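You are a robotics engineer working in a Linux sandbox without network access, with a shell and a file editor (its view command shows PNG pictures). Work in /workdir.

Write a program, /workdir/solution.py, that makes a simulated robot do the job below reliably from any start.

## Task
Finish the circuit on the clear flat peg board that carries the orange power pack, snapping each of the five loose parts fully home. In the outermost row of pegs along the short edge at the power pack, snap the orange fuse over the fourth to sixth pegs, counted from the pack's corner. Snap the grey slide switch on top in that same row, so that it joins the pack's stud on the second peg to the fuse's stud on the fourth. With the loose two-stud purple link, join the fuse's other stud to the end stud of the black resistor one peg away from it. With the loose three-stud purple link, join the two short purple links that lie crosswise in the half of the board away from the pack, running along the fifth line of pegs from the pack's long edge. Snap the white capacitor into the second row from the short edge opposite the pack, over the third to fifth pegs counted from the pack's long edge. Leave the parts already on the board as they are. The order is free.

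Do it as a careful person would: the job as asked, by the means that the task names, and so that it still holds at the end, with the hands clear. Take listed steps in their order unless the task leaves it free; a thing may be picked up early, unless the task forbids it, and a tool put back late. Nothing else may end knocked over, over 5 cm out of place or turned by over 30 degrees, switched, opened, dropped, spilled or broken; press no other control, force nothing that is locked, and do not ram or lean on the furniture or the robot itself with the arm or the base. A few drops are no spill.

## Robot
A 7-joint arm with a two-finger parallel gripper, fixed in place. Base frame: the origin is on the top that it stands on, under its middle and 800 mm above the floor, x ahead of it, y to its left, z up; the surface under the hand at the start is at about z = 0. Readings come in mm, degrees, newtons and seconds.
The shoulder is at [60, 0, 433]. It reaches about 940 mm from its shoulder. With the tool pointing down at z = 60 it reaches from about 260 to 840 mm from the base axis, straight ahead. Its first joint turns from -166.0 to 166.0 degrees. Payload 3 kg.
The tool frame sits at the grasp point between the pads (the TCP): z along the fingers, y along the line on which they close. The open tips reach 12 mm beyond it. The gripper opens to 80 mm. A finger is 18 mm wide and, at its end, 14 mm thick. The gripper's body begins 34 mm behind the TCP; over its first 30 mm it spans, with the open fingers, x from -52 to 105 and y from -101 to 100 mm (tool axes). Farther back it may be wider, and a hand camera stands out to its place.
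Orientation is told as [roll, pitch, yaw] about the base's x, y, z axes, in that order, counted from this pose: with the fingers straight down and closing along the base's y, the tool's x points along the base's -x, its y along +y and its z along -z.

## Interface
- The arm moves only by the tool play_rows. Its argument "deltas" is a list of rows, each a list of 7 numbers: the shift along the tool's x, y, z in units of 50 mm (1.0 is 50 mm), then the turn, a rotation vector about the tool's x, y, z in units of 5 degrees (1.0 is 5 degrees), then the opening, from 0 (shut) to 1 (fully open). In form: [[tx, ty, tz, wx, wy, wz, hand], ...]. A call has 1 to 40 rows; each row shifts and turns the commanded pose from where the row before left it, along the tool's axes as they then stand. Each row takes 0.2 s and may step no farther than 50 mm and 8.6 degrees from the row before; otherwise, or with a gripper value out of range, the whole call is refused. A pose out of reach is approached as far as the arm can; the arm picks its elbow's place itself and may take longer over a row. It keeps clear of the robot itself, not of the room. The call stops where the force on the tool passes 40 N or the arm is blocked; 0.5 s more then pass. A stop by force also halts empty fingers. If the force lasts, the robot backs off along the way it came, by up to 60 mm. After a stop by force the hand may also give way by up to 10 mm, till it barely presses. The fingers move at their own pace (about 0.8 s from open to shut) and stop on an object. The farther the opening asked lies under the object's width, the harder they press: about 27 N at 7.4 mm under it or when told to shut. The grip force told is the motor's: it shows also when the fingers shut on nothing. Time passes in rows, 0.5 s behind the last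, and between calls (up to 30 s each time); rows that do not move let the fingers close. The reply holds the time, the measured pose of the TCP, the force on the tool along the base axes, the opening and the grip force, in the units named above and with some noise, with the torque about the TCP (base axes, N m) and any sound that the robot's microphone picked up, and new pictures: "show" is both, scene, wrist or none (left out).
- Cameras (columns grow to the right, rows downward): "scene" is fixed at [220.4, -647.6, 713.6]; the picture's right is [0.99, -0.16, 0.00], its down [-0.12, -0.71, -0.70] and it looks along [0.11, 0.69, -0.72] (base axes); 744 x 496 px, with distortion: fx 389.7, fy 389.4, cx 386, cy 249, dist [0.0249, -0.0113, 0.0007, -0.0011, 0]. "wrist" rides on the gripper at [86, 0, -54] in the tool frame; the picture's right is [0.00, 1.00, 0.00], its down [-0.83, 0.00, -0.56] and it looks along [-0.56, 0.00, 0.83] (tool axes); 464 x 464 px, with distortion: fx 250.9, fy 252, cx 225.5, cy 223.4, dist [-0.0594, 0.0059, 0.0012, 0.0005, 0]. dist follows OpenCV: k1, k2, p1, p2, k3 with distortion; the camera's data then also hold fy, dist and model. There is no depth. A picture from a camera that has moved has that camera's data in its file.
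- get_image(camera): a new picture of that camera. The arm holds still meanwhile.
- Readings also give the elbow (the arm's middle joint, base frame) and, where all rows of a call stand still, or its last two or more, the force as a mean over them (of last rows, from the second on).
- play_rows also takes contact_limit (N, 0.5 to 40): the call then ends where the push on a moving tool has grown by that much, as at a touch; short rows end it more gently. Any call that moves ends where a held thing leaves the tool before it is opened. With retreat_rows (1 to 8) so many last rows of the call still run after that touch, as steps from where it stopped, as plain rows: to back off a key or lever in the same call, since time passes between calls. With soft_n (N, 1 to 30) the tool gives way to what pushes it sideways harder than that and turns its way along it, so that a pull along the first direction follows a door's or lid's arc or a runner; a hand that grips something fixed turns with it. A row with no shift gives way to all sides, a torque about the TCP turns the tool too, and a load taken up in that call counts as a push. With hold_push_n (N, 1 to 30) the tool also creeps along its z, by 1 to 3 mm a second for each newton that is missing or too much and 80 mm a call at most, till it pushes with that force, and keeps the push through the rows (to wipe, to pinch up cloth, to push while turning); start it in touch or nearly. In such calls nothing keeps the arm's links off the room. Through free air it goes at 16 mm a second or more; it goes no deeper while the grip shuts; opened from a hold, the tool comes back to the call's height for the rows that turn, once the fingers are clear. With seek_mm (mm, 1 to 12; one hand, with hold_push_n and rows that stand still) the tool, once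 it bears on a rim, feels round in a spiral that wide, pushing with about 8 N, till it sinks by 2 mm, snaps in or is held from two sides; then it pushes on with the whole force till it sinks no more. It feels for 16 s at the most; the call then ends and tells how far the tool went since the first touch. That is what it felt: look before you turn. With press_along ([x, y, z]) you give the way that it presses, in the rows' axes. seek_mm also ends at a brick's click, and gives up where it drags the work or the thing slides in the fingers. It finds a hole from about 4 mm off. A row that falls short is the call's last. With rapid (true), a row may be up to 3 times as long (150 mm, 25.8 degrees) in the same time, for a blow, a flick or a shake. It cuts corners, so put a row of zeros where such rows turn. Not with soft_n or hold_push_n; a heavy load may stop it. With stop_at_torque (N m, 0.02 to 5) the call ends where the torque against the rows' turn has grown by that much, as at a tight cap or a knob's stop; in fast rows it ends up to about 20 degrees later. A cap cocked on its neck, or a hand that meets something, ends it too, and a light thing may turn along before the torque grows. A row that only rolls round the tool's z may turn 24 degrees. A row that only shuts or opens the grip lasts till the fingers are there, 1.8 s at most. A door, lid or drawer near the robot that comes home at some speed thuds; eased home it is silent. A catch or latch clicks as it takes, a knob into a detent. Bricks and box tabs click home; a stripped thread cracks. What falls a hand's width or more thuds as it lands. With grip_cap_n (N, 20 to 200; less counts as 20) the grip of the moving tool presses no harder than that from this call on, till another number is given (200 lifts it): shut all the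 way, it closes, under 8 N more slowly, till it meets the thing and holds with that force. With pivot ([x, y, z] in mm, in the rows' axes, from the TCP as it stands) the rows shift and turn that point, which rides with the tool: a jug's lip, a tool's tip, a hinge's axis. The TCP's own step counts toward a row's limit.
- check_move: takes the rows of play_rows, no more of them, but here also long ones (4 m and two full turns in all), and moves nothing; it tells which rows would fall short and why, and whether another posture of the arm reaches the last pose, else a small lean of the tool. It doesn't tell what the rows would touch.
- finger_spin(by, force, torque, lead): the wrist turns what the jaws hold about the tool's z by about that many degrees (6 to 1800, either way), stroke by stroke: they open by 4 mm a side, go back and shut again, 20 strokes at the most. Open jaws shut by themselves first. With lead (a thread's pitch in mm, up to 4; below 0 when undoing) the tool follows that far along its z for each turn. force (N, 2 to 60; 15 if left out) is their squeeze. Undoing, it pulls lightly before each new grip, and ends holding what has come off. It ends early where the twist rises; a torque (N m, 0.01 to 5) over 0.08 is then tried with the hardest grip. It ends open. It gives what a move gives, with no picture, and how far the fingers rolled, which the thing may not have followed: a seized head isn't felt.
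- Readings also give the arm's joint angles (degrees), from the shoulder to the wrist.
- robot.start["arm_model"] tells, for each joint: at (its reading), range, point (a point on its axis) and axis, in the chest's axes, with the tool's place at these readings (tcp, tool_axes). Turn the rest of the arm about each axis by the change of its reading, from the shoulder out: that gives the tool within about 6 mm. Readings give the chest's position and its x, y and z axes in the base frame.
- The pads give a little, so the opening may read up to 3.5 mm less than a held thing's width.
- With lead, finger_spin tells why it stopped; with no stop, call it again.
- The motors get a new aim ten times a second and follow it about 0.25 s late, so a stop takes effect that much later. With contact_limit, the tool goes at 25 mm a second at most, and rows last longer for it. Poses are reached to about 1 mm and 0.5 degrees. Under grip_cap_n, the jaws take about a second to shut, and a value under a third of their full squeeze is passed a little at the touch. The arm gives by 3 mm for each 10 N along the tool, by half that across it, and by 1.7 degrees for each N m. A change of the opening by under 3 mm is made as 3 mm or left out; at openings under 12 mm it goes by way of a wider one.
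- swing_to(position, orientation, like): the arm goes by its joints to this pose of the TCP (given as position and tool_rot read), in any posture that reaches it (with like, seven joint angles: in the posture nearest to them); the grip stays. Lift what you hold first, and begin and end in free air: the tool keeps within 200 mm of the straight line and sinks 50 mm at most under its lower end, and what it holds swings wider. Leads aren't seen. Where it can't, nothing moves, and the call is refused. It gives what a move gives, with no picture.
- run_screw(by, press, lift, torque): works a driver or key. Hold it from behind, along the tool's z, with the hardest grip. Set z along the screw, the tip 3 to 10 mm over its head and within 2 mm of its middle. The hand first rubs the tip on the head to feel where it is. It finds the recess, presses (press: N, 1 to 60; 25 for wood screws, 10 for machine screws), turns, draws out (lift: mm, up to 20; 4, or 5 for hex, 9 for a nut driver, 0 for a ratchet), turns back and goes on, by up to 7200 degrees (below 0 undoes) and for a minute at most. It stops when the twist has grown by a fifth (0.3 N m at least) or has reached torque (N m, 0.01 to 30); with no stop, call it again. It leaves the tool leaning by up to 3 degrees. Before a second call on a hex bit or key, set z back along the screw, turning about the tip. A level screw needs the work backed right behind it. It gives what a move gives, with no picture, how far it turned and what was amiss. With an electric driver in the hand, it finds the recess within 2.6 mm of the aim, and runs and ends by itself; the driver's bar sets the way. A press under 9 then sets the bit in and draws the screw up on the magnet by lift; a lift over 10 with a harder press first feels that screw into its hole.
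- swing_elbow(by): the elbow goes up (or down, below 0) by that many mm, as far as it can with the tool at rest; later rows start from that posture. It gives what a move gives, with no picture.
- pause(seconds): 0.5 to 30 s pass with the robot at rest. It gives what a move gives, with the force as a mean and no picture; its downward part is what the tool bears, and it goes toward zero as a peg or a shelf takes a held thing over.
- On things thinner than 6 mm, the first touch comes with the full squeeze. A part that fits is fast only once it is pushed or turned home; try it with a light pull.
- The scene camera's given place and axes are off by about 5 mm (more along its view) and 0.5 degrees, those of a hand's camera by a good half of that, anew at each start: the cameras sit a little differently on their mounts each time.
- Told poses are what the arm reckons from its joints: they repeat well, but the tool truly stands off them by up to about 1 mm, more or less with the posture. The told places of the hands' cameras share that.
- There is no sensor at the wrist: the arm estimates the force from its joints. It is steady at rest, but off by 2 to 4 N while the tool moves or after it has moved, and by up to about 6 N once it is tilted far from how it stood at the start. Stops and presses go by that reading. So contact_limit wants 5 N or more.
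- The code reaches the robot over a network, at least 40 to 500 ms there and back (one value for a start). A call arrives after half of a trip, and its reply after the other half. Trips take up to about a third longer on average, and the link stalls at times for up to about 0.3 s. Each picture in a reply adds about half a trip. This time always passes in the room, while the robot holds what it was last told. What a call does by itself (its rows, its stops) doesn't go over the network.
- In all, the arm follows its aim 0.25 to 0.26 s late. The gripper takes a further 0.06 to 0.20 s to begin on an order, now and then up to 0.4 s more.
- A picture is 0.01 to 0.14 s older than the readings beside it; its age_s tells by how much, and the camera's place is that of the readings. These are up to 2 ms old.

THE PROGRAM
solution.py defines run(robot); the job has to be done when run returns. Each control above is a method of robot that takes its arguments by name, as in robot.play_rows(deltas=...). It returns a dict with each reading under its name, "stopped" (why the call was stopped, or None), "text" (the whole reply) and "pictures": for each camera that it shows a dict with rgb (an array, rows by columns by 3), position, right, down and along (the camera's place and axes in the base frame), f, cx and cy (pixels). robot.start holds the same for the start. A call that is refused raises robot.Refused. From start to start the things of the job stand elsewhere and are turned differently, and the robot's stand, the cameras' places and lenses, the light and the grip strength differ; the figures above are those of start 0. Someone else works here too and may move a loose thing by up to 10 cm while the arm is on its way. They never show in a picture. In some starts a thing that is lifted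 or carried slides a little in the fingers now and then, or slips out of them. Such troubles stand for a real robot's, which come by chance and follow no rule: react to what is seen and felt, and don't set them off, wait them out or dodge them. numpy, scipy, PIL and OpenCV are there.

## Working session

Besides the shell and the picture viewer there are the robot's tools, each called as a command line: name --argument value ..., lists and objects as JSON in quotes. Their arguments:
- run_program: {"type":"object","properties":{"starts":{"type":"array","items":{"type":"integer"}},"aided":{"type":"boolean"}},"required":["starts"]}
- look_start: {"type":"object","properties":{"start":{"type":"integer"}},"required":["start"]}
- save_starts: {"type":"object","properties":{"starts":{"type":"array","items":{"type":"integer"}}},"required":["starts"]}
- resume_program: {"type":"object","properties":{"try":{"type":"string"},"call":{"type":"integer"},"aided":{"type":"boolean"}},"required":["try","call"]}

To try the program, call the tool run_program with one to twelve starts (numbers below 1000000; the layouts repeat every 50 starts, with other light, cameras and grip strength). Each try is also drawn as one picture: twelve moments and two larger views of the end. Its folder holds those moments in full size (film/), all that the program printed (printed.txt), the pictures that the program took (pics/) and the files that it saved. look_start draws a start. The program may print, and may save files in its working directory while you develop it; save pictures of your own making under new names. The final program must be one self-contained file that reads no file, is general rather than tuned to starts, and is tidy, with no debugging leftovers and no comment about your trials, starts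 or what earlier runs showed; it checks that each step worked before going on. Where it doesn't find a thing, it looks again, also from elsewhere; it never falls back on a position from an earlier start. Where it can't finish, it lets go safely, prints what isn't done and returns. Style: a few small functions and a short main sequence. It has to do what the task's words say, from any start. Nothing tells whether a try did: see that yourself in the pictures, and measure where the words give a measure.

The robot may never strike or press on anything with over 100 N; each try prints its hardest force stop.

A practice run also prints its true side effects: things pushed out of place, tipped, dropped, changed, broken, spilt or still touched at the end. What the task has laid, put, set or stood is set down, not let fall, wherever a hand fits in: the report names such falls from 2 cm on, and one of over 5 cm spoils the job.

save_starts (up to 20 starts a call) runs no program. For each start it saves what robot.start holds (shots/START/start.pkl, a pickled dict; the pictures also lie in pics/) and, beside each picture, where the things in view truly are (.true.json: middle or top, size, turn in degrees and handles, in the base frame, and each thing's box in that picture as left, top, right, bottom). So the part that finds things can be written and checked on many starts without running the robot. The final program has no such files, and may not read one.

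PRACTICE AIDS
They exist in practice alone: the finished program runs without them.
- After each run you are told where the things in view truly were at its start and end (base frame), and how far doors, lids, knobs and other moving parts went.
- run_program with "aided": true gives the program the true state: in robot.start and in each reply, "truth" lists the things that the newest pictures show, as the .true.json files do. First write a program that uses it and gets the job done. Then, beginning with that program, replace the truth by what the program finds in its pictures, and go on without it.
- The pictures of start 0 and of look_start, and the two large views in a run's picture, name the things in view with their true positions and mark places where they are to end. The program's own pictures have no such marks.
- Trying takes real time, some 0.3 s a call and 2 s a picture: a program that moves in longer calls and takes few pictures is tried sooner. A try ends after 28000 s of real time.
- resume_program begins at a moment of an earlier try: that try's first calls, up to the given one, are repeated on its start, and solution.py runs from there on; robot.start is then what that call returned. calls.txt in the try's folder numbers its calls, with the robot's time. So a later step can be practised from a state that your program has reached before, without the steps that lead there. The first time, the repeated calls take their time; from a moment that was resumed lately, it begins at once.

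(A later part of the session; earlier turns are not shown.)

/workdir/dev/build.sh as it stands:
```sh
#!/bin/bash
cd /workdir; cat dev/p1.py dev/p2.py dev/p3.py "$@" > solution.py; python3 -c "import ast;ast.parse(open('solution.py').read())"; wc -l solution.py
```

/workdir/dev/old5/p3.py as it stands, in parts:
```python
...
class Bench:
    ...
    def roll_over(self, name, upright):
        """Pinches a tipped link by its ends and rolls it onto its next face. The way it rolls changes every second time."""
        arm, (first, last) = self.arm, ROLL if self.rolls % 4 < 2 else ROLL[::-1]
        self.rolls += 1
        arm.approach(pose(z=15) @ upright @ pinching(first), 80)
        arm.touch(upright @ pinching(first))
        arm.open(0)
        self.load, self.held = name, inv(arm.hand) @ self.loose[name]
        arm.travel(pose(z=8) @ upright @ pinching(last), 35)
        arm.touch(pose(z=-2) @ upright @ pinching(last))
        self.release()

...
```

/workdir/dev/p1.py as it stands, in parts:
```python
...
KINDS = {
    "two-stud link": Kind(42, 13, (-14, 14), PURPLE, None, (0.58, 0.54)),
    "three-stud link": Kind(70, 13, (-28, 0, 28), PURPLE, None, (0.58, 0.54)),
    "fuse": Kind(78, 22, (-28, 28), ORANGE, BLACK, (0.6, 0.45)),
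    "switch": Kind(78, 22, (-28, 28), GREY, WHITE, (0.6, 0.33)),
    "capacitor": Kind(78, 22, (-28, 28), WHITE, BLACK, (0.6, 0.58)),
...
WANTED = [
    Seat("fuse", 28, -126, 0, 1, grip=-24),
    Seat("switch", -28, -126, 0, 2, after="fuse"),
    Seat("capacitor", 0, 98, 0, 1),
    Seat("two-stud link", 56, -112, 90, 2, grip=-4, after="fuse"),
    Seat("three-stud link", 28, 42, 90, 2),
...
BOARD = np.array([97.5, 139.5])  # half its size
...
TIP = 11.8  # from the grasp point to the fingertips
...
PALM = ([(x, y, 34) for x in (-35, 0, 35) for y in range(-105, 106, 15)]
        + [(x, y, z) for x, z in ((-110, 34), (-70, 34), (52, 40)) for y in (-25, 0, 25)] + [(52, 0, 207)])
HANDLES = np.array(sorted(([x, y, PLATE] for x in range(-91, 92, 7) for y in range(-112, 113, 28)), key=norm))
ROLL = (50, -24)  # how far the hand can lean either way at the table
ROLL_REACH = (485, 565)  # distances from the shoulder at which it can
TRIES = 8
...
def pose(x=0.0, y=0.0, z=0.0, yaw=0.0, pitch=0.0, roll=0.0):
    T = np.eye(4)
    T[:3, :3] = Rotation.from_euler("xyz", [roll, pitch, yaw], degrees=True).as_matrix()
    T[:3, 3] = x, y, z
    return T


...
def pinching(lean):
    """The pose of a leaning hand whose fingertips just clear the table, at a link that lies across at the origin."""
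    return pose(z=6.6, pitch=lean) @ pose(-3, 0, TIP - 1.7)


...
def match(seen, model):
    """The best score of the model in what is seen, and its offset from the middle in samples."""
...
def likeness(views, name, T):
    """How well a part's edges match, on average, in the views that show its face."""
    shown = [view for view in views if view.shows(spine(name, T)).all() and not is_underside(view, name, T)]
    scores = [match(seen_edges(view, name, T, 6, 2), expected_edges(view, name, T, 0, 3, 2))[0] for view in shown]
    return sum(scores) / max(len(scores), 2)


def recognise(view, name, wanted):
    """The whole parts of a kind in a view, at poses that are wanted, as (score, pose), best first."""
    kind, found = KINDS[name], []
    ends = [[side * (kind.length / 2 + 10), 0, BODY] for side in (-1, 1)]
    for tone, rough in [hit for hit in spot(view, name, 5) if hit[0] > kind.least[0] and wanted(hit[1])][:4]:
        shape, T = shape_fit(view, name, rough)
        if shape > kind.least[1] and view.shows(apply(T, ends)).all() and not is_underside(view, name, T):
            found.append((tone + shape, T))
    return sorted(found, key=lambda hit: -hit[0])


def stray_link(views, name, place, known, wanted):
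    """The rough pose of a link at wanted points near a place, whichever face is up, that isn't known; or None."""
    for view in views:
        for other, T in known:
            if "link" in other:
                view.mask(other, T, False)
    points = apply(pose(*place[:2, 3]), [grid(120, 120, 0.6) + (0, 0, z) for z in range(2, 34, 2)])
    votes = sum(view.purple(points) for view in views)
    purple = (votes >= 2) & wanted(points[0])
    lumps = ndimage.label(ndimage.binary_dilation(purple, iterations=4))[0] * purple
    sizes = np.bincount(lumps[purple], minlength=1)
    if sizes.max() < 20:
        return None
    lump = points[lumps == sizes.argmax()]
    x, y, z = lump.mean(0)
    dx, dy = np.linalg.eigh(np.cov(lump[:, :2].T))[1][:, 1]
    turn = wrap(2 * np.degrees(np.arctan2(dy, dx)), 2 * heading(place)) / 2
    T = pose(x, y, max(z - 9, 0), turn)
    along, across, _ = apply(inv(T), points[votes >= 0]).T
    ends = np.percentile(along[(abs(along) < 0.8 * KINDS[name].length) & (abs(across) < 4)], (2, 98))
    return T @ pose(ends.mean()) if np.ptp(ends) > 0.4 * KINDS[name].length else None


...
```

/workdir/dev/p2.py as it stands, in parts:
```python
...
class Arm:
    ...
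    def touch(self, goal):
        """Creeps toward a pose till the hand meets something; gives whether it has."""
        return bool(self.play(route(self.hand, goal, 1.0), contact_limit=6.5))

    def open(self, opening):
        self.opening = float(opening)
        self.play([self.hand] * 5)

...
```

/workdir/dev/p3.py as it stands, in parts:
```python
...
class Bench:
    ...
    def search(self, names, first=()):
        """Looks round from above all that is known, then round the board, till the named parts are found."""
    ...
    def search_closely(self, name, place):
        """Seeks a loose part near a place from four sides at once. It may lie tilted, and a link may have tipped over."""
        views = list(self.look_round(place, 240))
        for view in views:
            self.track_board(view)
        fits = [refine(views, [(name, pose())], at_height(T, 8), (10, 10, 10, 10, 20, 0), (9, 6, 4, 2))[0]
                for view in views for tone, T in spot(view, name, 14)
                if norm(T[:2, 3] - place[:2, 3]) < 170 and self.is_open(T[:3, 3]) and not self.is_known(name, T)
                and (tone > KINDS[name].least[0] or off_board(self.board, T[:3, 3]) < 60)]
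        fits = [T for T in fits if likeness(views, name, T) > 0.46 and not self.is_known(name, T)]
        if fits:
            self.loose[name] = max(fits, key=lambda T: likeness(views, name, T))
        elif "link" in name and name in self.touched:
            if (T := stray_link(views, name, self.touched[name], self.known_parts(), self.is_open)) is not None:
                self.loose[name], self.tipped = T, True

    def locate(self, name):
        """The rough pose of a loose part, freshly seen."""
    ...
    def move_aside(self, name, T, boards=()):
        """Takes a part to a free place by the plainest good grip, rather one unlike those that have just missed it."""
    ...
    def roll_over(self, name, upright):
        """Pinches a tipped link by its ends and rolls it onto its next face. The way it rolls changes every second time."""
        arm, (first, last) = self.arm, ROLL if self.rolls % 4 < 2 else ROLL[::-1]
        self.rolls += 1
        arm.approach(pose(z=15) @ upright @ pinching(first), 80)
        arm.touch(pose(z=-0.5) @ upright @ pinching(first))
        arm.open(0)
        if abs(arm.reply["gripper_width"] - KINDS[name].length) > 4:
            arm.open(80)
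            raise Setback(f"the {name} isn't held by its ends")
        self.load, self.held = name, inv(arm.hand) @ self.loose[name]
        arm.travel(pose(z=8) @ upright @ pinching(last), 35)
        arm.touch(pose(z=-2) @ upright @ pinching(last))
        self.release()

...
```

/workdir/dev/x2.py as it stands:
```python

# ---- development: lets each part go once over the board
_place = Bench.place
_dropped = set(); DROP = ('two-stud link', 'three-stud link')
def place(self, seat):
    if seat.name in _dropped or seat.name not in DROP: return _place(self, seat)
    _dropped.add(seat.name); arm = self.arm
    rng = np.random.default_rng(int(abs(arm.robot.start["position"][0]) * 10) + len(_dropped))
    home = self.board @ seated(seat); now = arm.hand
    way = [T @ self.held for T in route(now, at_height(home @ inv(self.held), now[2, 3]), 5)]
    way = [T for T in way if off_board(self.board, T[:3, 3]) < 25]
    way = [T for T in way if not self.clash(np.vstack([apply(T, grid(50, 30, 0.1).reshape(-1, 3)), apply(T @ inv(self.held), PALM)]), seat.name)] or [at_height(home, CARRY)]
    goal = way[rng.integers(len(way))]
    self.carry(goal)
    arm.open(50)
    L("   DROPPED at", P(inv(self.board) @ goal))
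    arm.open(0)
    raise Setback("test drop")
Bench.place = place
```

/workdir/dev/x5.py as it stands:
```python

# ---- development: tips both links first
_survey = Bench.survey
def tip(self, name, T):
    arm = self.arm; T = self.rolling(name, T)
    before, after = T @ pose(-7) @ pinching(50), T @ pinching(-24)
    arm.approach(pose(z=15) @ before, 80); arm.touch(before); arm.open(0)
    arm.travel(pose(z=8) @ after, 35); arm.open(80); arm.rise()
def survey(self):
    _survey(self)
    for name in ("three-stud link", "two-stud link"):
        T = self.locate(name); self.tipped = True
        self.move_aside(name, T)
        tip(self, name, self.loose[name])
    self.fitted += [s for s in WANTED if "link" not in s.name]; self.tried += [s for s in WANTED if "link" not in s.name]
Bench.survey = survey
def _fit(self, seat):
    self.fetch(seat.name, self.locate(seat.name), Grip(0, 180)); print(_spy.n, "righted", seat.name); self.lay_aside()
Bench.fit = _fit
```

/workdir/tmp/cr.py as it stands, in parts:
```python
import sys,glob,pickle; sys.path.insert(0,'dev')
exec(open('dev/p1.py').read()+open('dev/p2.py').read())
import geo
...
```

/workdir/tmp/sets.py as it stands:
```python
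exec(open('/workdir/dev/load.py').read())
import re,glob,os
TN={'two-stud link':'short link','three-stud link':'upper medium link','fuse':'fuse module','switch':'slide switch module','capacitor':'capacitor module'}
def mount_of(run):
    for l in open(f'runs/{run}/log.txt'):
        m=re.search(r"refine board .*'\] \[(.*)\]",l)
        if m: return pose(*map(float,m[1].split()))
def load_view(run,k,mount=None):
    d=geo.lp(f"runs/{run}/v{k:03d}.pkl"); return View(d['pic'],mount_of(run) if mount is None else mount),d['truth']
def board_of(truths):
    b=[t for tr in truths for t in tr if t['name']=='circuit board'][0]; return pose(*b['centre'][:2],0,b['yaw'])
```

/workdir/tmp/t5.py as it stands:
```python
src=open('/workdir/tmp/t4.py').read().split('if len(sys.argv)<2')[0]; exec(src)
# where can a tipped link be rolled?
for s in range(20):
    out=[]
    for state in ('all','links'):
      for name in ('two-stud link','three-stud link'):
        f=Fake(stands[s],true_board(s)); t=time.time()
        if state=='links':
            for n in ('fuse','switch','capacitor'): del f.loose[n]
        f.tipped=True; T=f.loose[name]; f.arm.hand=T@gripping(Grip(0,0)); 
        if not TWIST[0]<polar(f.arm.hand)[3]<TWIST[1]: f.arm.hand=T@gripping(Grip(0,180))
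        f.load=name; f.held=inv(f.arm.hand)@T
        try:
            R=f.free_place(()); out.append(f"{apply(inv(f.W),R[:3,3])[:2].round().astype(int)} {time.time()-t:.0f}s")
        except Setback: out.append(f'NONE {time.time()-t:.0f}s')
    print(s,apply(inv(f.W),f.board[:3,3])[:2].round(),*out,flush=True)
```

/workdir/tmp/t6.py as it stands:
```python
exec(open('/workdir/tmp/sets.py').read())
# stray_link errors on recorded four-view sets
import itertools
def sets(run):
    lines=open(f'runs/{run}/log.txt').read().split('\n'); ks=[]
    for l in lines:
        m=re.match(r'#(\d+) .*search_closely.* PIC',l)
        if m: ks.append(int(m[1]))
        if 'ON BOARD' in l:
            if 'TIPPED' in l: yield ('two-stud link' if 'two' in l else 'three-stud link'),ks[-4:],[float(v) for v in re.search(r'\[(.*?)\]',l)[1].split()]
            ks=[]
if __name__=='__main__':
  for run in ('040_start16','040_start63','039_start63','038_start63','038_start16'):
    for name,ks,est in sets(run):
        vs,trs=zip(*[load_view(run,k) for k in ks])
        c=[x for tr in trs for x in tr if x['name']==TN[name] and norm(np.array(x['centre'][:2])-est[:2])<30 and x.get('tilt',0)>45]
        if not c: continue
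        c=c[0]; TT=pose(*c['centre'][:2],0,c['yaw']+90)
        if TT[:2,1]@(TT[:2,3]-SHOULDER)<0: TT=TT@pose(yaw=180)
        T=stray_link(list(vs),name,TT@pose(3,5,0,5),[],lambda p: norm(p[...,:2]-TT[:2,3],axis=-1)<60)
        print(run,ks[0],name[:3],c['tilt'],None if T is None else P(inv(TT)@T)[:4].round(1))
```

```bash
cd /workdir; python3 - <<'E'
def sub(f,a,b):
    s=open(f).read(); assert s.count(a)==1,(a,s.count(a)); open(f,'w').write(s.replace(a,b))
sub('dev/p1.py','pose(z=6.6, pitch=lean) @ pose(-3, 0, TIP - 1.7)','pose(z=7.3, pitch=lean) @ pose(-2.2, 0, TIP - 2.2)')
sub('dev/p3.py','arm.touch(pose(z=-0.5) @ upright @ pinching(first))','arm.touch(upright @ pinching(first))')
sub('dev/p1.py','ROLL_REACH = (485, 565)','ROLL_REACH = (497, 565)')
sub('dev/p1.py','''for x, z in ((-110, 34), (-70, 34), (52, 40)) for y in (-25, 0, 25)] + [(52, 0, 207)])''','''for x, z in ((-110, 34), (-70, 34), (52, 40), (52, 120), (52, 165), (52, 207)) for y in (-25, 0, 25)])''')
sub('dev/p1.py','''    ends = np.percentile(along[(abs(along) < 0.8 * KINDS[name].length) & (abs(across) < 4)], (2, 98))
    return T @ pose(ends.mean()) if np.ptp(ends) > 0.4 * KINDS[name].length else None
''','''    ends = np.percentile(along[(abs(along) < 0.8 * KINDS[name].length) & (abs(across) < 4)], (2, 98))
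    return T @ pose(ends.mean()) if -24 < np.ptp(ends) - KINDS[name].length < 8 else None
''')
E
sed -i 's/return T @ pose(ends.mean()) if -24/print(name[:3], np.ptp(ends).round(), end=" | ") or 0; return T @ pose(ends.mean()) if -24/' dev/p1.py; python3 tmp/t6.py | cut -c1-60; sed -i 's/print(name\[:3\], np.ptp(ends).round(), end=" | ") or 0; //' dev/p1.py; grep -n "np.ptp" dev/p1.py
```

```text
two 34.0 | 040_start16 95 two 155 [-1.9  1.1  3.4 -1.2]
two 38.0 | 040_start16 118 two 90 [-0.3 -0.4  0.4  0.6]
thr 55.0 | 040_start16 161 thr 155 [-3.1  0.2  4.2  0. ]
thr 52.0 | 040_start16 178 thr 155 [0.8 0.1 3.7 0.8]
thr 51.0 | 040_start16 197 thr 155 [-0.1  0.   3.8  0.2]
thr 64.0 | 040_start16 220 thr 90 [-0.9 -0.8  0.7  1.5]
two 29.0 | 040_start63 85 two 155 [-2.  -1.   4.   1.4]
two 30.0 | 040_start63 108 two 155 [ 1.8 -1.2  3.9 -0.8]
two 31.0 | 040_start63 131 two 155 [ 1.2 -1.9  3.3 -1.6]
two 29.0 | 040_start63 154 two 155 [-1.6  0.7  3.8  0.2]
two 35.0 | 040_start63 177 two 155 [ 0.3 -0.5  3.4  1.6]
two 31.0 | 040_start63 200 two 155 [ 1.3 -1.3  3.1  0. ]
two 28.0 | 040_start63 223 two 155 [-2.4 -0.6  3.2 -0.5]
two 37.0 | 040_start63 246 two 90 [-0.7 -0.2  1.9 -0. ]
two 37.0 | 040_start63 268 two 90 [-0.8 -0.2  1.4  0.4]
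two 31.0 | 040_start63 289 two 155 [-0.4 -1.   3.   1.5]
two 31.0 | 040_start63 311 two 155 [ 1.7 -0.9  3.6  2.9]
two 27.0 | 040_start63 332 two 155 [-0.6 -0.8  3.7 -0.1]
two 37.0 | 040_start63 353 two 90 [ 0.3 -0.6  0.9 -1. ]
thr 49.0 | 040_start63 402 thr 155 [-1.7  0.2  4.3 -0.2]
thr 64.0 | 040_start63 425 thr 90 [-0.  -0.5  0.   0.6]
two 22.0 | 039_start63 85 two 155 [0.6 1.2 2.4 0.8]
two 37.0 | 039_start63 108 two 90 [-0.2  0.5  0.   0.6]
thr 48.0 | 039_start63 213 thr 155 [ 0.4 -0.1  1.5 -0.2]
thr 62.0 | 039_start63 236 thr 90 [-1.3 -0.7  1.  -0.6]
401:    return T @ pose(ends.mean()) if -24 < np.ptp(ends) - KINDS[name].length < 8 else None
```

```bash
cd /workdir; sed -i 's/if -24 < np.ptp(ends) - KINDS\[name\].length < 8 else/if -28 < np.ptp(ends) - KINDS[name].length < 2 else/' dev/p1.py
cat > tmp/t8.py <<'E'
exec(open('/workdir/tmp/sets.py').read())
for f in sorted(glob.glob('runs/0[34]*/log.txt')):
    run=f.split('/')[1]; ks=[]; n=0
    for l in open(f):
        m=re.match(r'#(\d+) .*(search_closely|search_board).* PIC',l)
        if m: ks.append(int(m[1]))
        if 'ON BOARD' in l:
            if 'TIPPED' not in l and 'two' in l and 'None' not in l and len(ks)>=4 and n<3:
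                n+=1
                e=[float(v) for v in re.search(r'\[(.*?)\]',l)[1].split()]
                vs,trs=zip(*[load_view(run,k) for k in ks[-4:]]); T=pose(*e)
                a=likeness(vs,'two-stud link',T); b=max(likeness(vs,'three-stud link',T@pose(x)) for x in (-14,14))
                near=sorted({(round(norm(np.array(x['centre'][:2])-e[:2])),x['name'][:5]) for tr in trs for x in tr if 'link' in x['name']})[:1]
                print(run,ks[-4],np.round([a,b,b/max(a,.01)],2),'z',e[2],near)
            ks=[]
E
python3 tmp/t8.py
```

```text
039_start59 305 [0.75 0.53 0.71] z -0.3 [(2, 'short')]
039_start63 133 [0.84 0.62 0.74] z 0.0 [(1, 'short')]
039_start63 150 [0.83 0.62 0.74] z 0.2 [(1, 'short')]
039_start63 181 [0.84 0.62 0.74] z 0.0 [(0, 'short')]
040_start63 374 [0.82 0.61 0.74] z -0.5 [(0, 'short')]
041_start13 351 [0.84 0.63 0.75] z -0.4 [(1, 'short')]
042_start66 623 [0.85 0.64 0.75] z -0.8 [(1, 'short')]
042_start66 1044 [0.86 0.65 0.76] z -0.3 [(1, 'short')]
043_start59 181 [0.81 0.6  0.74] z -0.1 [(1, 'short')]
043_start59 217 [0.75 0.77 1.02] z -0.6 [(15, 'upper')]
043_start59 236 [0.77 0.8  1.04] z -0.3 [(12, 'upper')]
```

```bash
cd /workdir; grep -B8 "ON BOARD two" runs/032_start9/log.txt | cut -c1-120 | head -30; grep -c "ON BOARD two" runs/03[0-3]*/log.txt
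```

```text
#322 search_board/search_board/look_from/look PIC wrist
#323 search_board/look_from/soar/swing t617.4 [474.4, -286.1, 240.3] [0.0, 0.1, 55.2] F [0.2, -0.6, 0.0] w 0.0 18.5 
#324 search_board/search_board/look_from/look PIC wrist
#325 search_board/look_from/soar/swing t620.8 [474.4, -286.4, 239.8] [-0.1, -0.1, -34.6] F [0.6, -0.5, -0.1] w 0.0 18.6 
#326 search_board/search_board/look_from/look PIC wrist
#327 search_board/look_from/soar/swing t624.1 [474.5, -286.5, 240.2] [0.0, -0.2, -124.5] F [1.1, 0.3, -0.9] w 0.0 18.5 
#328 search_board/search_board/look_from/look PIC wrist
   refine board [ 474.45 -286.21    0.    -51.65    0.      0.  ] d [ 0.04  0.01  0.   -0.08  0.    0.  ] ['42/42'] 
   ON BOARD two-stud link None rel None
runs/030_start13/log.txt:0
runs/030_start16/log.txt:0
runs/030_start60/log.txt:0
runs/030_start63/log.txt:0
runs/030_start66/log.txt:0
runs/030_start9/log.txt:0
runs/031_start13/log.txt:0
runs/031_start16/log.txt:0
runs/031_start9/log.txt:0
runs/032_start10/log.txt:0
runs/032_start13/log.txt:1
runs/032_start16/log.txt:1
runs/032_start9/log.txt:1
runs/033_start100/log.txt:0
runs/033_start103/log.txt:0
runs/033_start105/log.txt:0
runs/033_start107/log.txt:1
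runs/033_start108/log.txt:0
runs/033_start114/log.txt:0
```

```bash
cd /workdir; python3 - <<'E'
def sub(f,a,b):
    s=open(f).read(); assert s.count(a)==1,(a,s.count(a)); open(f,'w').write(s.replace(a,b))
sub('dev/p1.py','''def recognise(view, name, wanted):''','''def resembles(views, name, T):
    """Whether the views show a part at T, and not rather one half of a longer link."""
    longer = [1.1 * likeness(views, "three-stud link", T @ pose(x)) for x in (-14, 14) if name == "two-stud link"]
    return likeness(views, name, T) > max([0.46] + longer)


def recognise(view, name, wanted):''')
sub('dev/p3.py','if likeness(views, name, T) > 0.46 and not','if resembles(views, name, T) and not')
sub('dev/x5.py','''        T = self.locate(name); self.tipped = True
        self.move_aside(name, T)
        tip(self, name, self.loose[name])
    self.fitted += [s for s in WANTED if "link" not in s.name]; self.tried += [s for s in WANTED if "link" not in s.name]
''','''        pass
    self.tried += [s for s in WANTED if "link" not in s.name]
_tipped = set()
''')
sub('dev/x5.py','''def _fit(self, seat):
''','''def _fit(self, seat):
    if seat.name not in _tipped:
        _tipped.add(seat.name); name = seat.name
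        T = self.locate(name); self.tipped = True
        self.move_aside(name, T)
        tip(self, name, self.loose[name])
''')
sub('dev/x5.py','''Bench.fit = _fit''','''Bench.fit = _fit
WANTED[3] = WANTED[3]._replace(after=None)''')
E
python3 tmp/t4.py > tmp/t4b.out & python3 tmp/t5.py | grep -c NONE; wait; diff <(sed 's/ (.s)//' tmp/t4.out) <(sed 's/ (.s)//' tmp/t4b.out); dev/build.sh dev/dbg.py dev/x5.py
```

```text
0
13c13
< 12 aside-thr169(0,0,32) B70/l0/o56 aside-two108(0,0,24) B70/l0/o56
---
> 12 aside-thr170(0,0,32) B70/l0/o56 aside-two108(0,0,24) B70/l0/o56
18c18
< 17 aside-two113(0,0,24) aside-thr214(0,0,32)
---
> 17 aside-two113(0,0,24) aside-thr215(0,0,32)
1218 solution.py
```

run_program --starts '[109,60,55]' --aided true

```text
start 109: the program ran to its end; ended at 387 s after 201 calls; force stops 0; side effects: none; picture: runs/044_start109/film.png
truly, at the start (base frame, mm): circuit board middle [474.0, -287.0, 4.0], turned -51.0 degrees; fuse module middle [480.0, 170.0, 5.0], turned -90.0 degrees; capacitor module middle [560.0, 170.0, 6.0], turned -90.0 degrees; main switch middle [400.0, 173.0, 12.0], slid to 0.0 (shut 0.0, open 6.0); slide switch module middle [400.0, 170.0, 5.0], turned -90.0 degrees; medium link middle [781.0, 72.0, 43.0], turned -90.0 degrees; short link middle [270.0, 70.0, 5.0], turned -90.0 degrees; short link middle [803.0, -12.0, 110.0], turned -90.0 degrees; short link middle [803.0, -40.0, 110.0], turned -90.0 degrees; red led module middle [815.0, -68.0, 150.0], turned -90.0 degrees; upper medium link middle [270.0, -50.0, 5.0], turned -90.0 degrees
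truly, at the end (base frame, mm): circuit board middle [474.0, -287.0, 4.0], turned -51.0 degrees; upper medium link middle [571.0, -50.0, 5.0], turned 2.0 degrees; short link middle [561.0, 62.0, 5.0], turned 4.0 degrees; short link middle [803.0, -40.0, 110.0], turned -90.0 degrees; short link middle [803.0, -12.0, 110.0], turned -90.0 degrees; red led module middle [815.0, -68.0, 150.0], turned -90.0 degrees; capacitor module middle [560.0, 170.0, 6.0], turned -90.0 degrees; medium link middle [781.0, 72.0, 43.0], turned -90.0 degrees; short link middle [555.0, -276.0, 10.0], turned -51.0 degrees; tapped resistor middle [467.0, -257.0, 10.0], turned -51.0 degrees; fuse module middle [480.0, 170.0, 5.0], turned -90.0 degrees; short link middle [494.0, -289.0, 10.0], turned -51.0 degrees; short link middle [435.0, -283.0, 17.0], turned -51.0 degrees; tapped resistor middle [520.0, -322.0, 10.0], turned -51.0 degrees; main switch middle [400.0, 173.0, 12.0], slid to 0.0 (shut 0.0, open 6.0); slide switch module middle [400.0, 170.0, 5.0], turned -90.0 degrees
truly, parts that move: main switch slides from 0 (shut) to 6 (open) mm: 0 at the start, 0 to 0 on the way, 0 at the end
122 righted two-stud link
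192 righted three-stud link
Not done: the fuse isn't snapped home.
Not done: the switch isn't snapped home.
Not done: the capacitor isn't snapped home.
Not done: the two-stud link isn't snapped home.
Not done: the three-stud link isn't snapped home.

start 60: the program ran to its end; ended at 416 s after 199 calls; force stops 0; side effects: none; picture: runs/044_start60/film.png
truly, at the start (base frame, mm): circuit board middle [235.0, -529.0, 4.0], turned 148.0 degrees; jack plug middle [344.0, -506.0, 35.0], turned 148.0 degrees; lead middle [374.0, -487.0, 43.0]; short link middle [256.0, -443.0, 17.0], turned 148.0 degrees; short link middle [273.0, -520.0, 17.0], turned 148.0 degrees; short link middle [202.0, -475.0, 17.0], turned 148.0 degrees; tapped resistor middle [248.0, -455.0, 10.0], turned 148.0 degrees; resistor module middle [224.0, -440.0, 10.0], turned 148.0 degrees; lower medium link middle [281.0, -508.0, 10.0], turned 148.0 degrees; short link middle [308.0, -492.0, 10.0], turned 148.0 degrees; power pack middle [346.0, -482.0, 16.0], turned 148.0 degrees; short link middle [216.0, -533.0, 10.0], turned 148.0 degrees; tapped resistor middle [251.0, -556.0, 10.0], turned 148.0 degrees; tapped resistor middle [180.0, -511.0, 10.0], turned 148.0 degrees; short link middle [162.0, -566.0, 10.0], turned 148.0 degrees; red led module middle [564.0, -588.0, 150.0], turned -135.0 degrees
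truly, at the end (base frame, mm): circuit board middle [235.0, -529.0, 4.0], turned 148.0 degrees; upper medium link middle [270.0, -290.0, 5.0], turned -135.0 degrees; short link middle [256.0, -443.0, 17.0], turned 148.0 degrees; resistor module middle [224.0, -440.0, 10.0], turned 148.0 degrees; tapped resistor middle [248.0, -455.0, 10.0], turned 148.0 degrees; short link middle [202.0, -475.0, 17.0], turned 148.0 degrees; short link middle [458.0, -310.0, 5.0], turned 137.0 degrees; lead middle [374.0, -487.0, 43.0]; short link middle [308.0, -492.0, 10.0], turned 148.0 degrees; power pack middle [346.0, -482.0, 16.0], turned 148.0 degrees; jack plug middle [344.0, -506.0, 35.0], turned 148.0 degrees; lower medium link middle [281.0, -508.0, 10.0], turned 148.0 degrees; short link middle [273.0, -520.0, 17.0], turned 148.0 degrees; slide switch module middle [438.0, -127.0, 5.0], turned -135.0 degrees; tapped resistor middle [180.0, -511.0, 10.0], turned 148.0 degrees; short link middle [216.0, -533.0, 10.0], turned 148.0 degrees
truly, parts that move: main switch slides from 0 (shut) to 6 (open) mm: 0 at the start, 0 to 0 on the way, 0 at the end
116 righted two-stud link
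# 141 Setback: there is no room for the three-stud link
# 142 190 righted three-stud link
Not done: the fuse isn't snapped home.
Not done: the switch isn't snapped home.
Not done: the capacitor isn't snapped home.
Not done: the two-stud link isn't snapped home.
Not done: the three-stud link isn't snapped home.

start 55: the program ran to its end; ended at 490 s after 243 calls; force stops 0; side effects: none; picture: runs/044_start55/film.png
truly, at the start (base frame, mm): circuit board middle [537.0, 601.0, 4.0], turned 113.0 degrees; upper medium link middle [350.0, 420.0, 5.0], turned 0.0 degrees; jack plug middle [639.0, 557.0, 35.0], turned 113.0 degrees; tapped resistor middle [535.0, 570.0, 10.0], turned 113.0 degrees; short link middle [230.0, 420.0, 5.0], turned 0.0 degrees; lead middle [675.0, 556.0, 43.0]; short link middle [574.0, 586.0, 17.0], turned 113.0 degrees; power pack middle [655.0, 576.0, 16.0], turned 113.0 degrees; lower medium link middle [587.0, 592.0, 10.0], turned 113.0 degrees; short link middle [618.0, 590.0, 10.0], turned 113.0 degrees; short link middle [519.0, 608.0, 10.0], turned 113.0 degrees; short link middle [456.0, 612.0, 10.0], turned 113.0 degrees
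truly, at the end (base frame, mm): circuit board middle [537.0, 601.0, 4.0], turned 113.0 degrees; short link middle [248.0, 467.0, 5.0], turned 67.0 degrees; upper medium link middle [347.0, 413.0, 5.0], turned 53.0 degrees; main switch middle [127.0, 550.0, 12.0], slid to 0.0 (shut 0.0, open 6.0); slide switch module middle [130.0, 550.0, 5.0], turned 0.0 degrees; fuse module middle [130.0, 630.0, 5.0], turned 0.0 degrees; short link middle [456.0, 612.0, 10.0], turned 113.0 degrees; capacitor module middle [130.0, 710.0, 6.0], turned 0.0 degrees; tapped resistor middle [535.0, 570.0, 10.0], turned 113.0 degrees; short link middle [519.0, 608.0, 10.0], turned 113.0 degrees; tapped resistor middle [502.0, 647.0, 10.0], turned 113.0 degrees; short link middle [574.0, 586.0, 17.0], turned 113.0 degrees; short link middle [541.0, 663.0, 17.0], turned 113.0 degrees; lower medium link middle [587.0, 592.0, 10.0], turned 113.0 degrees; short link middle [618.0, 590.0, 10.0], turned 113.0 degrees; tapped resistor middle [590.0, 654.0, 10.0], turned 113.0 degrees
truly, parts that move: main switch slides from 0 (shut) to 6 (open) mm: 0 at the start, 0 to 0 on the way, 0 at the end
119 righted three-stud link
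# 171 Setback: stopped in row 2: the held thing left the tool; the commanded pose is now the measured one
234 righted two-stud link
Not done: the fuse isn't snapped home.
Not done: the switch isn't snapped home.
Not done: the capacitor isn't snapped home.
Not done: the two-stud link isn't snapped home.
Not done: the three-stud link isn't snapped home.
```

```bash
cd /workdir; grep -l "heard:.*pop" runs/*/log.txt; grep -h "heard:.*pop" runs/*/log.txt | cut -c1-220 | head; grep -ho "heard:[^;]*" runs/*/log.txt | sed 's/[0-9.]\+/N/g' | cut -c1-60 | sort | uniq -c | sort -rn | head; dev/build.sh dev/x2.py dev/dbg.py
```

```text
runs/008_start13/log.txt
runs/014_start4/log.txt
runs/018_start7/log.txt
runs/026_start7/log.txt
runs/031_start16/log.txt
runs/031_start9/log.txt
#12  t154.8 [483.3, 614.2, 34.0] [-0.6, -0.3, 123.4] F [-2.0, -5.7, 22.7] w 0.0 23.0  heard: pop
#9  t410.4 [483.1, 612.0, 29.7] [0.0, -0.2, 6.6] F [-0.4, 0.6, -0.8] w 21.1 42.4  heard: pop stops so far: 1, the hardest at 40 N
#11 measure/move t248.1 [453.6, -155.4, 37.4] [0.1, 0.0, -115.8] F [-1.0, 0.6, 0.7] w 13.3 0.1  heard: pop hardest press of base, trunk or arm so far: 67 N stops so far: 1
#99 persist/fit_next/snap/press t162.5 [453.8, -155.4, 47.5] [0.1, -0.1, -115.3] F [-2.3, 0.9, 0.6] w 13.3 0.1  heard: pop
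#175 fetch/move_aside/pick/move t311.4 [570.6, 353.9, 23.3] [1.0, 33.3, -127.9] F [-1.2, -2.1, 5.8] w 46.2 0.1  heard: pop
#268 fetch/move_aside/pick/move t506.0 [511.3, -328.4, 53.1] [0.0, 30.9, 38.4] F [1.1, -1.8, 1.8] w 0.0 18.8 stopped in row 2: the held thing left the tool; the commanded pose is now the measured one heard: pop, pop
#771 fetch/move_aside/pick/open t1501.5 [529.2, -226.1, 16.8] [-0.2, 0.0, 41.0] F [0.2, 1.4, 17.3] w 12.2 26.4  mean force: [0.57, 0.98, 16.98] heard: pop, pop
     69 heard: snap
     24 heard: snap stops so far: N, the hardest at N N
      4 heard: snap hardest press of base, trunk or arm so far: N N 
      3 heard: pop
      2 heard: pop, pop
      1 heard: thud
      1 heard: pop stops so far: N, the hardest at N N
      1 heard: pop hardest press of base, trunk or arm so far: N N s
1214 solution.py
```

run_program --starts '[9,110,113,116]' --aided true

```text
start 9: the program ran to its end; ended at 1520 s after 784 calls; force stops 0; side effects: link h tipped; picture: runs/045_start9/film.png
truly, at the start (base frame, mm): circuit board middle [474.0, -287.0, 4.0], turned -51.0 degrees; fuse module middle [480.0, 170.0, 5.0], turned -90.0 degrees; capacitor module middle [560.0, 170.0, 6.0], turned -90.0 degrees; main switch middle [400.0, 173.0, 12.0], slid to 0.0 (shut 0.0, open 6.0); slide switch module middle [400.0, 170.0, 5.0], turned -90.0 degrees; short link middle [803.0, -12.0, 110.0], turned -90.0 degrees; short link middle [270.0, 70.0, 5.0], turned -90.0 degrees; short link middle [803.0, -40.0, 110.0], turned -90.0 degrees; medium link middle [781.0, 72.0, 43.0], turned -90.0 degrees; red led module middle [815.0, -68.0, 150.0], turned -90.0 degrees; upper medium link middle [270.0, -50.0, 5.0], turned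 -90.0 degrees; tapped resistor middle [467.0, -257.0, 10.0], turned -51.0 degrees; short link middle [555.0, -276.0, 10.0], turned -51.0 degrees; short link middle [435.0, -283.0, 17.0], turned -51.0 degrees; jack plug middle [363.0, -273.0, 35.0], turned -51.0 degrees; short link middle [494.0, -289.0, 10.0], turned -51.0 degrees
truly, at the end (base frame, mm): circuit board middle [473.0, -288.0, 4.0], turned -51.0 degrees; upper medium link middle [523.0, -283.0, 17.0], turned -51.0 degrees; short link middle [554.0, -276.0, 10.0], turned -51.0 degrees; short link middle [493.0, -290.0, 10.0], turned -51.0 degrees; tapped resistor middle [519.0, -322.0, 10.0], turned -51.0 degrees; short link middle [487.0, -349.0, 17.0], turned -51.0 degrees; capacitor module middle [549.0, -226.0, 10.0], turned -52.0 degrees; tapped resistor middle [466.0, -257.0, 10.0], turned -51.0 degrees; short link middle [434.0, -283.0, 17.0], turned -51.0 degrees; lower medium link middle [423.0, -292.0, 10.0], turned -51.0 degrees; short link middle [452.0, -377.0, 17.0], turned -41.0 degrees; tapped resistor middle [437.0, -353.0, 10.0], turned -51.0 degrees; resistor module middle [454.0, -375.0, 10.0], turned -51.0 degrees; short link middle [426.0, -362.0, 17.0], turned -51.0 degrees; short link middle [392.0, -299.0, 10.0], turned -51.0 degrees; jack plug middle [363.0, -274.0, 35.0], turned -51.0 degrees
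truly, parts that move: main switch slides from 0 (shut) to 6 (open) mm: 0 at the start, 0 to 0 on the way, 0 at the end
# 192 Setback: test drop
# 251 Setback: the two-stud link isn't in sight
# 310 Setback: the two-stud link isn't in sight
# 367 Setback: the two-stud link isn't in sight
# 426 Setback: the two-stud link isn't in sight
# 483 Setback: the two-stud link isn't in sight
# 542 Setback: the two-stud link isn't in sight
# 599 Setback: the two-stud link isn't in sight
# 634 Setback: test drop
# 694 Setback: the three-stud link isn't held by its ends
# 715 Setback: stopped in row 2: the arm was blocked (hand on something outside); the commanded pose is now the measured one
# 716 Snapped home: the fuse.
Snapped home: the switch.
Snapped home: the capacitor.
Not done: the two-stud link isn't snapped home.
Snapped home: the three-stud link.

start 110: the program ran to its end; ended at 665 s after 429 calls; force stops 0; side effects: none; picture: runs/045_start110/film.png
truly, at the start (base frame, mm): circuit board middle [235.0, -529.0, 4.0], turned 148.0 degrees; slide switch module middle [438.0, -127.0, 5.0], turned -135.0 degrees; fuse module middle [495.0, -184.0, 5.0], turned -135.0 degrees; capacitor module middle [552.0, -240.0, 6.0], turned -135.0 degrees; short link middle [276.0, -106.0, 5.0], turned -135.0 degrees
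truly, at the end (base frame, mm): circuit board middle [236.0, -531.0, 4.0], turned 148.0 degrees; upper medium link middle [190.0, -552.0, 17.0], turned -34.0 degrees; short link middle [216.0, -536.0, 10.0], turned 148.0 degrees; short link middle [163.0, -568.0, 10.0], turned 148.0 degrees; tapped resistor middle [181.0, -513.0, 10.0], turned 148.0 degrees; short link middle [203.0, -478.0, 17.0], turned 148.0 degrees; tapped resistor middle [252.0, -558.0, 10.0], turned 148.0 degrees; capacitor module middle [183.0, -614.0, 10.0], turned 147.0 degrees; short link middle [274.0, -523.0, 17.0], turned 148.0 degrees; lower medium link middle [282.0, -511.0, 10.0], turned 148.0 degrees; tapped resistor middle [249.0, -457.0, 10.0], turned 148.0 degrees; resistor module middle [226.0, -442.0, 10.0], turned 148.0 degrees; short link middle [257.0, -445.0, 17.0], turned 148.0 degrees; short link middle [309.0, -495.0, 10.0], turned 148.0 degrees; jack plug middle [345.0, -509.0, 35.0], turned 148.0 degrees; short link middle [248.0, -407.0, 17.0], turned -30.0 degrees
truly, parts that move: main switch slides from 0 (shut) to 6 (open) mm: 0 at the start, 0 to 0 on the way, 0 at the end
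# 254 Setback: test drop
# 362 Setback: test drop
Snapped home: the fuse.
Snapped home: the switch.
Snapped home: the capacitor.
Snapped home: the two-stud link.
Snapped home: the three-stud link.

start 113: the program ran to its end; ended at 561 s after 340 calls; force stops 0; side effects: link h tipped; picture: runs/045_start113/film.png
truly, at the start (base frame, mm): circuit board middle [479.0, 560.0, 4.0], turned 33.0 degrees; lead middle [457.0, 417.0, 43.0]; jack plug middle [453.0, 452.0, 35.0], turned 33.0 degrees; upper medium link middle [350.0, 320.0, 5.0], turned 0.0 degrees; power pack middle [474.0, 440.0, 16.0], turned 33.0 degrees; short link middle [481.0, 478.0, 10.0], turned 33.0 degrees; short link middle [548.0, 504.0, 17.0], turned 33.0 degrees; lower medium link middle [478.0, 510.0, 10.0], turned 33.0 degrees; short link middle [470.0, 521.0, 17.0], turned 33.0 degrees; tapped resistor middle [540.0, 516.0, 10.0], turned 33.0 degrees; short link middle [230.0, 320.0, 5.0], turned 0.0 degrees; resistor module middle [564.0, 531.0, 10.0], turned 33.0 degrees; tapped resistor middle [448.0, 557.0, 10.0], turned 33.0 degrees; short link middle [541.0, 567.0, 17.0], turned 33.0 degrees; short link middle [483.0, 579.0, 10.0], turned 33.0 degrees; tapped resistor middle [519.0, 602.0, 10.0], turned 33.0 degrees
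truly, at the end (base frame, mm): circuit board middle [474.0, 557.0, 4.0], turned 33.0 degrees; upper medium link middle [475.0, 608.0, 17.0], turned 32.0 degrees; short link middle [471.0, 639.0, 10.0], turned 33.0 degrees; short link middle [478.0, 577.0, 10.0], turned 33.0 degrees; tapped resistor middle [513.0, 599.0, 10.0], turned 33.0 degrees; short link middle [536.0, 564.0, 17.0], turned 33.0 degrees; capacitor module middle [421.0, 639.0, 10.0], turned 33.0 degrees; tapped resistor middle [443.0, 554.0, 10.0], turned 33.0 degrees; short link middle [466.0, 518.0, 17.0], turned 33.0 degrees; lower medium link middle [473.0, 507.0, 10.0], turned 33.0 degrees; tapped resistor middle [535.0, 514.0, 10.0], turned 33.0 degrees; resistor module middle [559.0, 529.0, 10.0], turned 33.0 degrees; short link middle [543.0, 502.0, 17.0], turned 33.0 degrees; short link middle [477.0, 476.0, 10.0], turned 33.0 degrees; jack plug middle [448.0, 449.0, 35.0], turned 33.0 degrees; short link middle [534.0, 482.0, 10.0], turned 24.0 degrees
truly, parts that move: main switch slides from 0 (shut) to 6 (open) mm: 0 at the start, 0 to 0 on the way, 0 at the end
# 155 Setback: test drop
# 166 Setback: the hand has no room at the two-stud link
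# 177 Setback: the hand has no room at the two-stud link
# 191 Setback: the fingers met something beside the two-stud link
# 209 Setback: the fingers met something beside the two-stud link
# 220 Setback: the hand has no room at the two-stud link
# 236 Setback: the fingers met something beside the two-stud link
# 252 Setback: the fingers met something beside the two-stud link
# 272 Setback: test drop
Snapped home: the fuse.
Snapped home: the switch.
Snapped home: the capacitor.
Not done: the two-stud link isn't snapped home.
Snapped home: the three-stud link.

start 116: the program ran to its end; ended at 1397 s after 791 calls; force stops 0; side effects: link f tipped; picture: runs/045_start116/film.png
truly, at the start (base frame, mm): circuit board middle [619.0, 203.0, 4.0], turned -164.0 degrees; short link middle [270.0, 320.0, 5.0], turned -90.0 degrees; main switch middle [400.0, 423.0, 12.0], slid to 0.0 (shut 0.0, open 6.0); slide switch module middle [400.0, 420.0, 5.0], turned -90.0 degrees; upper medium link middle [270.0, 200.0, 5.0], turned -90.0 degrees; fuse module middle [480.0, 420.0, 5.0], turned -90.0 degrees; resistor module middle [546.0, 255.0, 10.0], turned -164.0 degrees; capacitor module middle [560.0, 420.0, 6.0], turned -90.0 degrees; short link middle [569.0, 276.0, 17.0], turned -164.0 degrees; tapped resistor middle [573.0, 263.0, 10.0], turned -164.0 degrees; short link middle [557.0, 215.0, 17.0], turned -164.0 degrees; tapped resistor middle [569.0, 174.0, 10.0], turned -164.0 degrees; short link middle [640.0, 282.0, 10.0], turned -164.0 degrees; lower medium link middle [634.0, 251.0, 10.0], turned -164.0 degrees; short link middle [609.0, 186.0, 10.0], turned -164.0 degrees; short link middle [638.0, 238.0, 17.0], turned -164.0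 degrees
truly, at the end (base frame, mm): circuit board middle [620.0, 203.0, 4.0], turned -164.0 degrees; lead middle [682.0, 334.0, 43.0]; jack plug middle [677.0, 299.0, 35.0], turned -164.0 degrees; main switch middle [616.0, 333.0, 25.0], slid to 0.0 (shut 0.0, open 6.0); medium link middle [781.0, 322.0, 43.0], turned -90.0 degrees; power pack middle [660.0, 317.0, 16.0], turned -164.0 degrees; slide switch module middle [613.0, 332.0, 17.0], turned -164.0 degrees; short link middle [803.0, 238.0, 110.0], turned -90.0 degrees; short link middle [641.0, 282.0, 10.0], turned -164.0 degrees; short link middle [803.0, 210.0, 110.0], turned -90.0 degrees; fuse module middle [559.0, 317.0, 10.0], turned -165.0 degrees; red led module middle [815.0, 182.0, 150.0], turned -90.0 degrees; short link middle [570.0, 276.0, 17.0], turned -164.0 degrees; lower medium link middle [636.0, 251.0, 10.0], turned -164.0 degrees; short link middle [639.0, 238.0, 17.0], turned -164.0 degrees; short link middle [536.0, 296.0, 17.0], turned -165.0 degrees
truly, parts that move: main switch slides from 0 (shut) to 6 (open) mm: 0 at the start, 0 to 0 on the way, 0 at the end
# 185 Setback: test drop
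# 270 Setback: test drop
# 345 Setback: the three-stud link isn't in sight
# 420 Setback: the three-stud link isn't in sight
# 493 Setback: the three-stud link isn't in sight
# 568 Setback: the three-stud link isn't in sight
# 641 Setback: the three-stud link isn't in sight
# 716 Setback: the three-stud link isn't in sight
# 789 Setback: the three-stud link isn't in sight
Snapped home: the fuse.
Snapped home: the switch.
Snapped home: the capacitor.
Snapped home: the two-stud link.
Not done: the three-stud link isn't snapped home.
```

```bash
cd /workdir; for r in 045_start9 045_start113 045_start116; do echo == $r; python3 dev/L.py $r | cut -c1-150 | uniq | head -32; done
```

```text
== 045_start9
 ON BOARD capacitor [560.5 170. -0.4 90. -0.5] rel [-305. 353. -0. 141.] 
 DROPPED at [ 41.05 -75.3 29.5 98.77 -0.01 0. ]
!! SETBACK test drop
 DROP-TRUTH short [453.0 -377.0 17.0] t155
 ON BOARD two-stud link None
!! SETBACK the two-stud link isnt in sight
 ON BOARD two-stud link None
!! SETBACK the two-stud link isnt in sight
 ON BOARD two-stud link None
!! SETBACK the two-stud link isnt in sight
 ON BOARD two-stud link None
!! SETBACK the two-stud link isnt in sight
 ON BOARD two-stud link None
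!! SETBACK the two-stud link isnt in sight
 ON BOARD two-stud link None
!! SETBACK the two-stud link isnt in sight
 ON BOARD two-stud link None
!! SETBACK the two-stud link isnt in sight
 DROPPED at [23.34 43.64 30.3 89.22 0. -0. ]
!! SETBACK test drop
 DROP-TRUTH upper [511.0 -267.0 13.0] t161 short [453.0 -377.0 17.0] t155
 ON BOARD three-stud link [ 507.2 -272.4 5.8 45.8 0. ] rel [10. 34. 6. 97.] TIPPED
 DROP-TRUTH upper [570.0 -47.0 5.0] t155
 ON BOARD three-stud link [569.9 -48.3 3.9 83.9 0. ] rel [-126. 224. 4. 135.] TIPPED
 ROLL three-stud link [569.9 -48.3 0. -6.1]
 DROP-TRUTH upper [582.0 -50.0 5.0] t155
 ON BOARD three-stud link [581.7 -48.2 4.3 83.2 0. ] rel [-118. 234. 4. 134.] TIPPED
 ROLL three-stud link [581.7 -48.2 0. -6.8]
#692 fetch/roll_over/roll_over/touch t1348.8 [578.0 -46.7 30.1] [-0.1 49.9 -7.0] F [-2.7 -1.8 3.7] w 80.0 0.2 stopped in row 10: the arm was blocked (
!! SETBACK the three-stud link isnt held by its ends
 ON BOARD three-stud link [582.3 -50.4 4.2 82.8 0. ] rel [-117. 232. 4. 134.] TIPPED
 ROLL three-stud link [582.3 -50.4 0. -7.2]
== 045_start113
 DROPPED at [ 14.03 -95.16 30.3 105.2 0.01 -0. ]
!! SETBACK test drop
 DROP-TRUTH short [538.0 485.0 11.0] t135
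 ON BOARD two-stud link [537.8 482.4 5.8 -57.7 0. ] rel [ 8. -97. 6. -91.] TIPPED
 PICK two-stud link (0 180 -40 24) trouble 26.2
!! SETBACK the hand has no room at the two-stud link
 ON BOARD two-stud link [538. 482.3 6. -58. 0. ] rel [ 8. -97. 6. -91.] TIPPED
 PICK two-stud link (0 180 -40 24) trouble 24.7
!! SETBACK the hand has no room at the two-stud link
 ON BOARD two-stud link [537.3 483.3 6.1 -57.4 0. ] rel [ 8. -96. 6. -90.] TIPPED
 PICK two-stud link (0 0 40 12) trouble 33.8
!! SETBACK the fingers met something beside the two-stud link
 DROP-TRUTH short [539.0 485.0 10.0] t150
 ON BOARD two-stud link [539.5 481.3 5.5 -59.7 0. ] rel [ 9. -99. 6. -93.] TIPPED
 PICK two-stud link (0 180 -20 32) trouble 38.2
!! SETBACK the fingers met something beside the two-stud link
 DROP-TRUTH short [537.0 484.0 10.0] t150
 ON BOARD two-stud link [537.8 480.8 5.9 -60.2 0. ] rel [ 9. -99. 6. -93.] TIPPED
 PICK two-stud link (0 180 -40 24) trouble 25.4
!! SETBACK the hand has no room at the two-stud link
 ON BOARD two-stud link [537.8 480.1 6.2 -61.4 0. ] rel [ 9. -99. 6. -94.] TIPPED
 PICK two-stud link (0 0 40 12) trouble 33.4
!! SETBACK the fingers met something beside the two-stud link
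 ON BOARD two-stud link [538. 479.9 5.9 -62.6 0. ] rel [ 9. -99. 6. -95.] TIPPED
 PICK two-stud link (0 180 -20 24) trouble 36.1
!! SETBACK the fingers met something beside the two-stud link
 DROP-TRUTH short [536.0 483.0 10.0] t150
 DROPPED at [ 5.33 22.68 29.8 86.97 -0.01 -0.02]
!! SETBACK test drop
 ON BOARD three-stud link [468.4 590.4 6.3 119.2 9.2] rel [11. 31. 6. 87.] 
 ON BOARD three-stud link [329. 511.2 -0.8 119.3 0.1] rel [-146. 40. -1. 87.] 
 DROP-TRUTH short [534.0 482.0 10.0] t150
== 045_start116
 ON BOARD switch [399.8 419.4 -0.6 90. 0. ] rel [ 152. -268. -1. -106.] 
 ON BOARD capacitor [559.6 419.6 -0.5 90.1 -0.1] rel [ -2. -225. -0. -106.] 
 ON BOARD two-stud link [269.9 319.4 -0.2 -0. -0.1] rel [ 304. -208. -0. 164.] 
 DROPPED at [ 111.51 -149.3 30.19 106.98 -0.07 0. ]
!! SETBACK test drop
 ON BOARD two-stud link [470.1 318.8 -0.4 123. -0.4] rel [ 112. -153. -0. -73.] 
 ON BOARD three-stud link [269.8 199.4 -0.7 0. -0. ] rel [338. -92. -1. 164.] 
 DROPPED at [46.07 18.81 30. 95.92 0.01 0. ]
!! SETBACK test drop
 DROP-TRUTH upper [587.0 174.0 11.0] t69
 ON BOARD three-stud link None
!! SETBACK the three-stud link isnt in sight
 ON BOARD three-stud link None
!! SETBACK the three-stud link isnt in sight
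 ON BOARD three-stud link None
!! SETBACK the three-stud link isnt in sight
 ON BOARD three-stud link None
!! SETBACK the three-stud link isnt in sight
 ON BOARD three-stud link None
!! SETBACK the three-stud link isnt in sight
 ON BOARD three-stud link None
!! SETBACK the three-stud link isnt in sight
 ON BOARD three-stud link None
!! SETBACK the three-stud link isnt in sight
```

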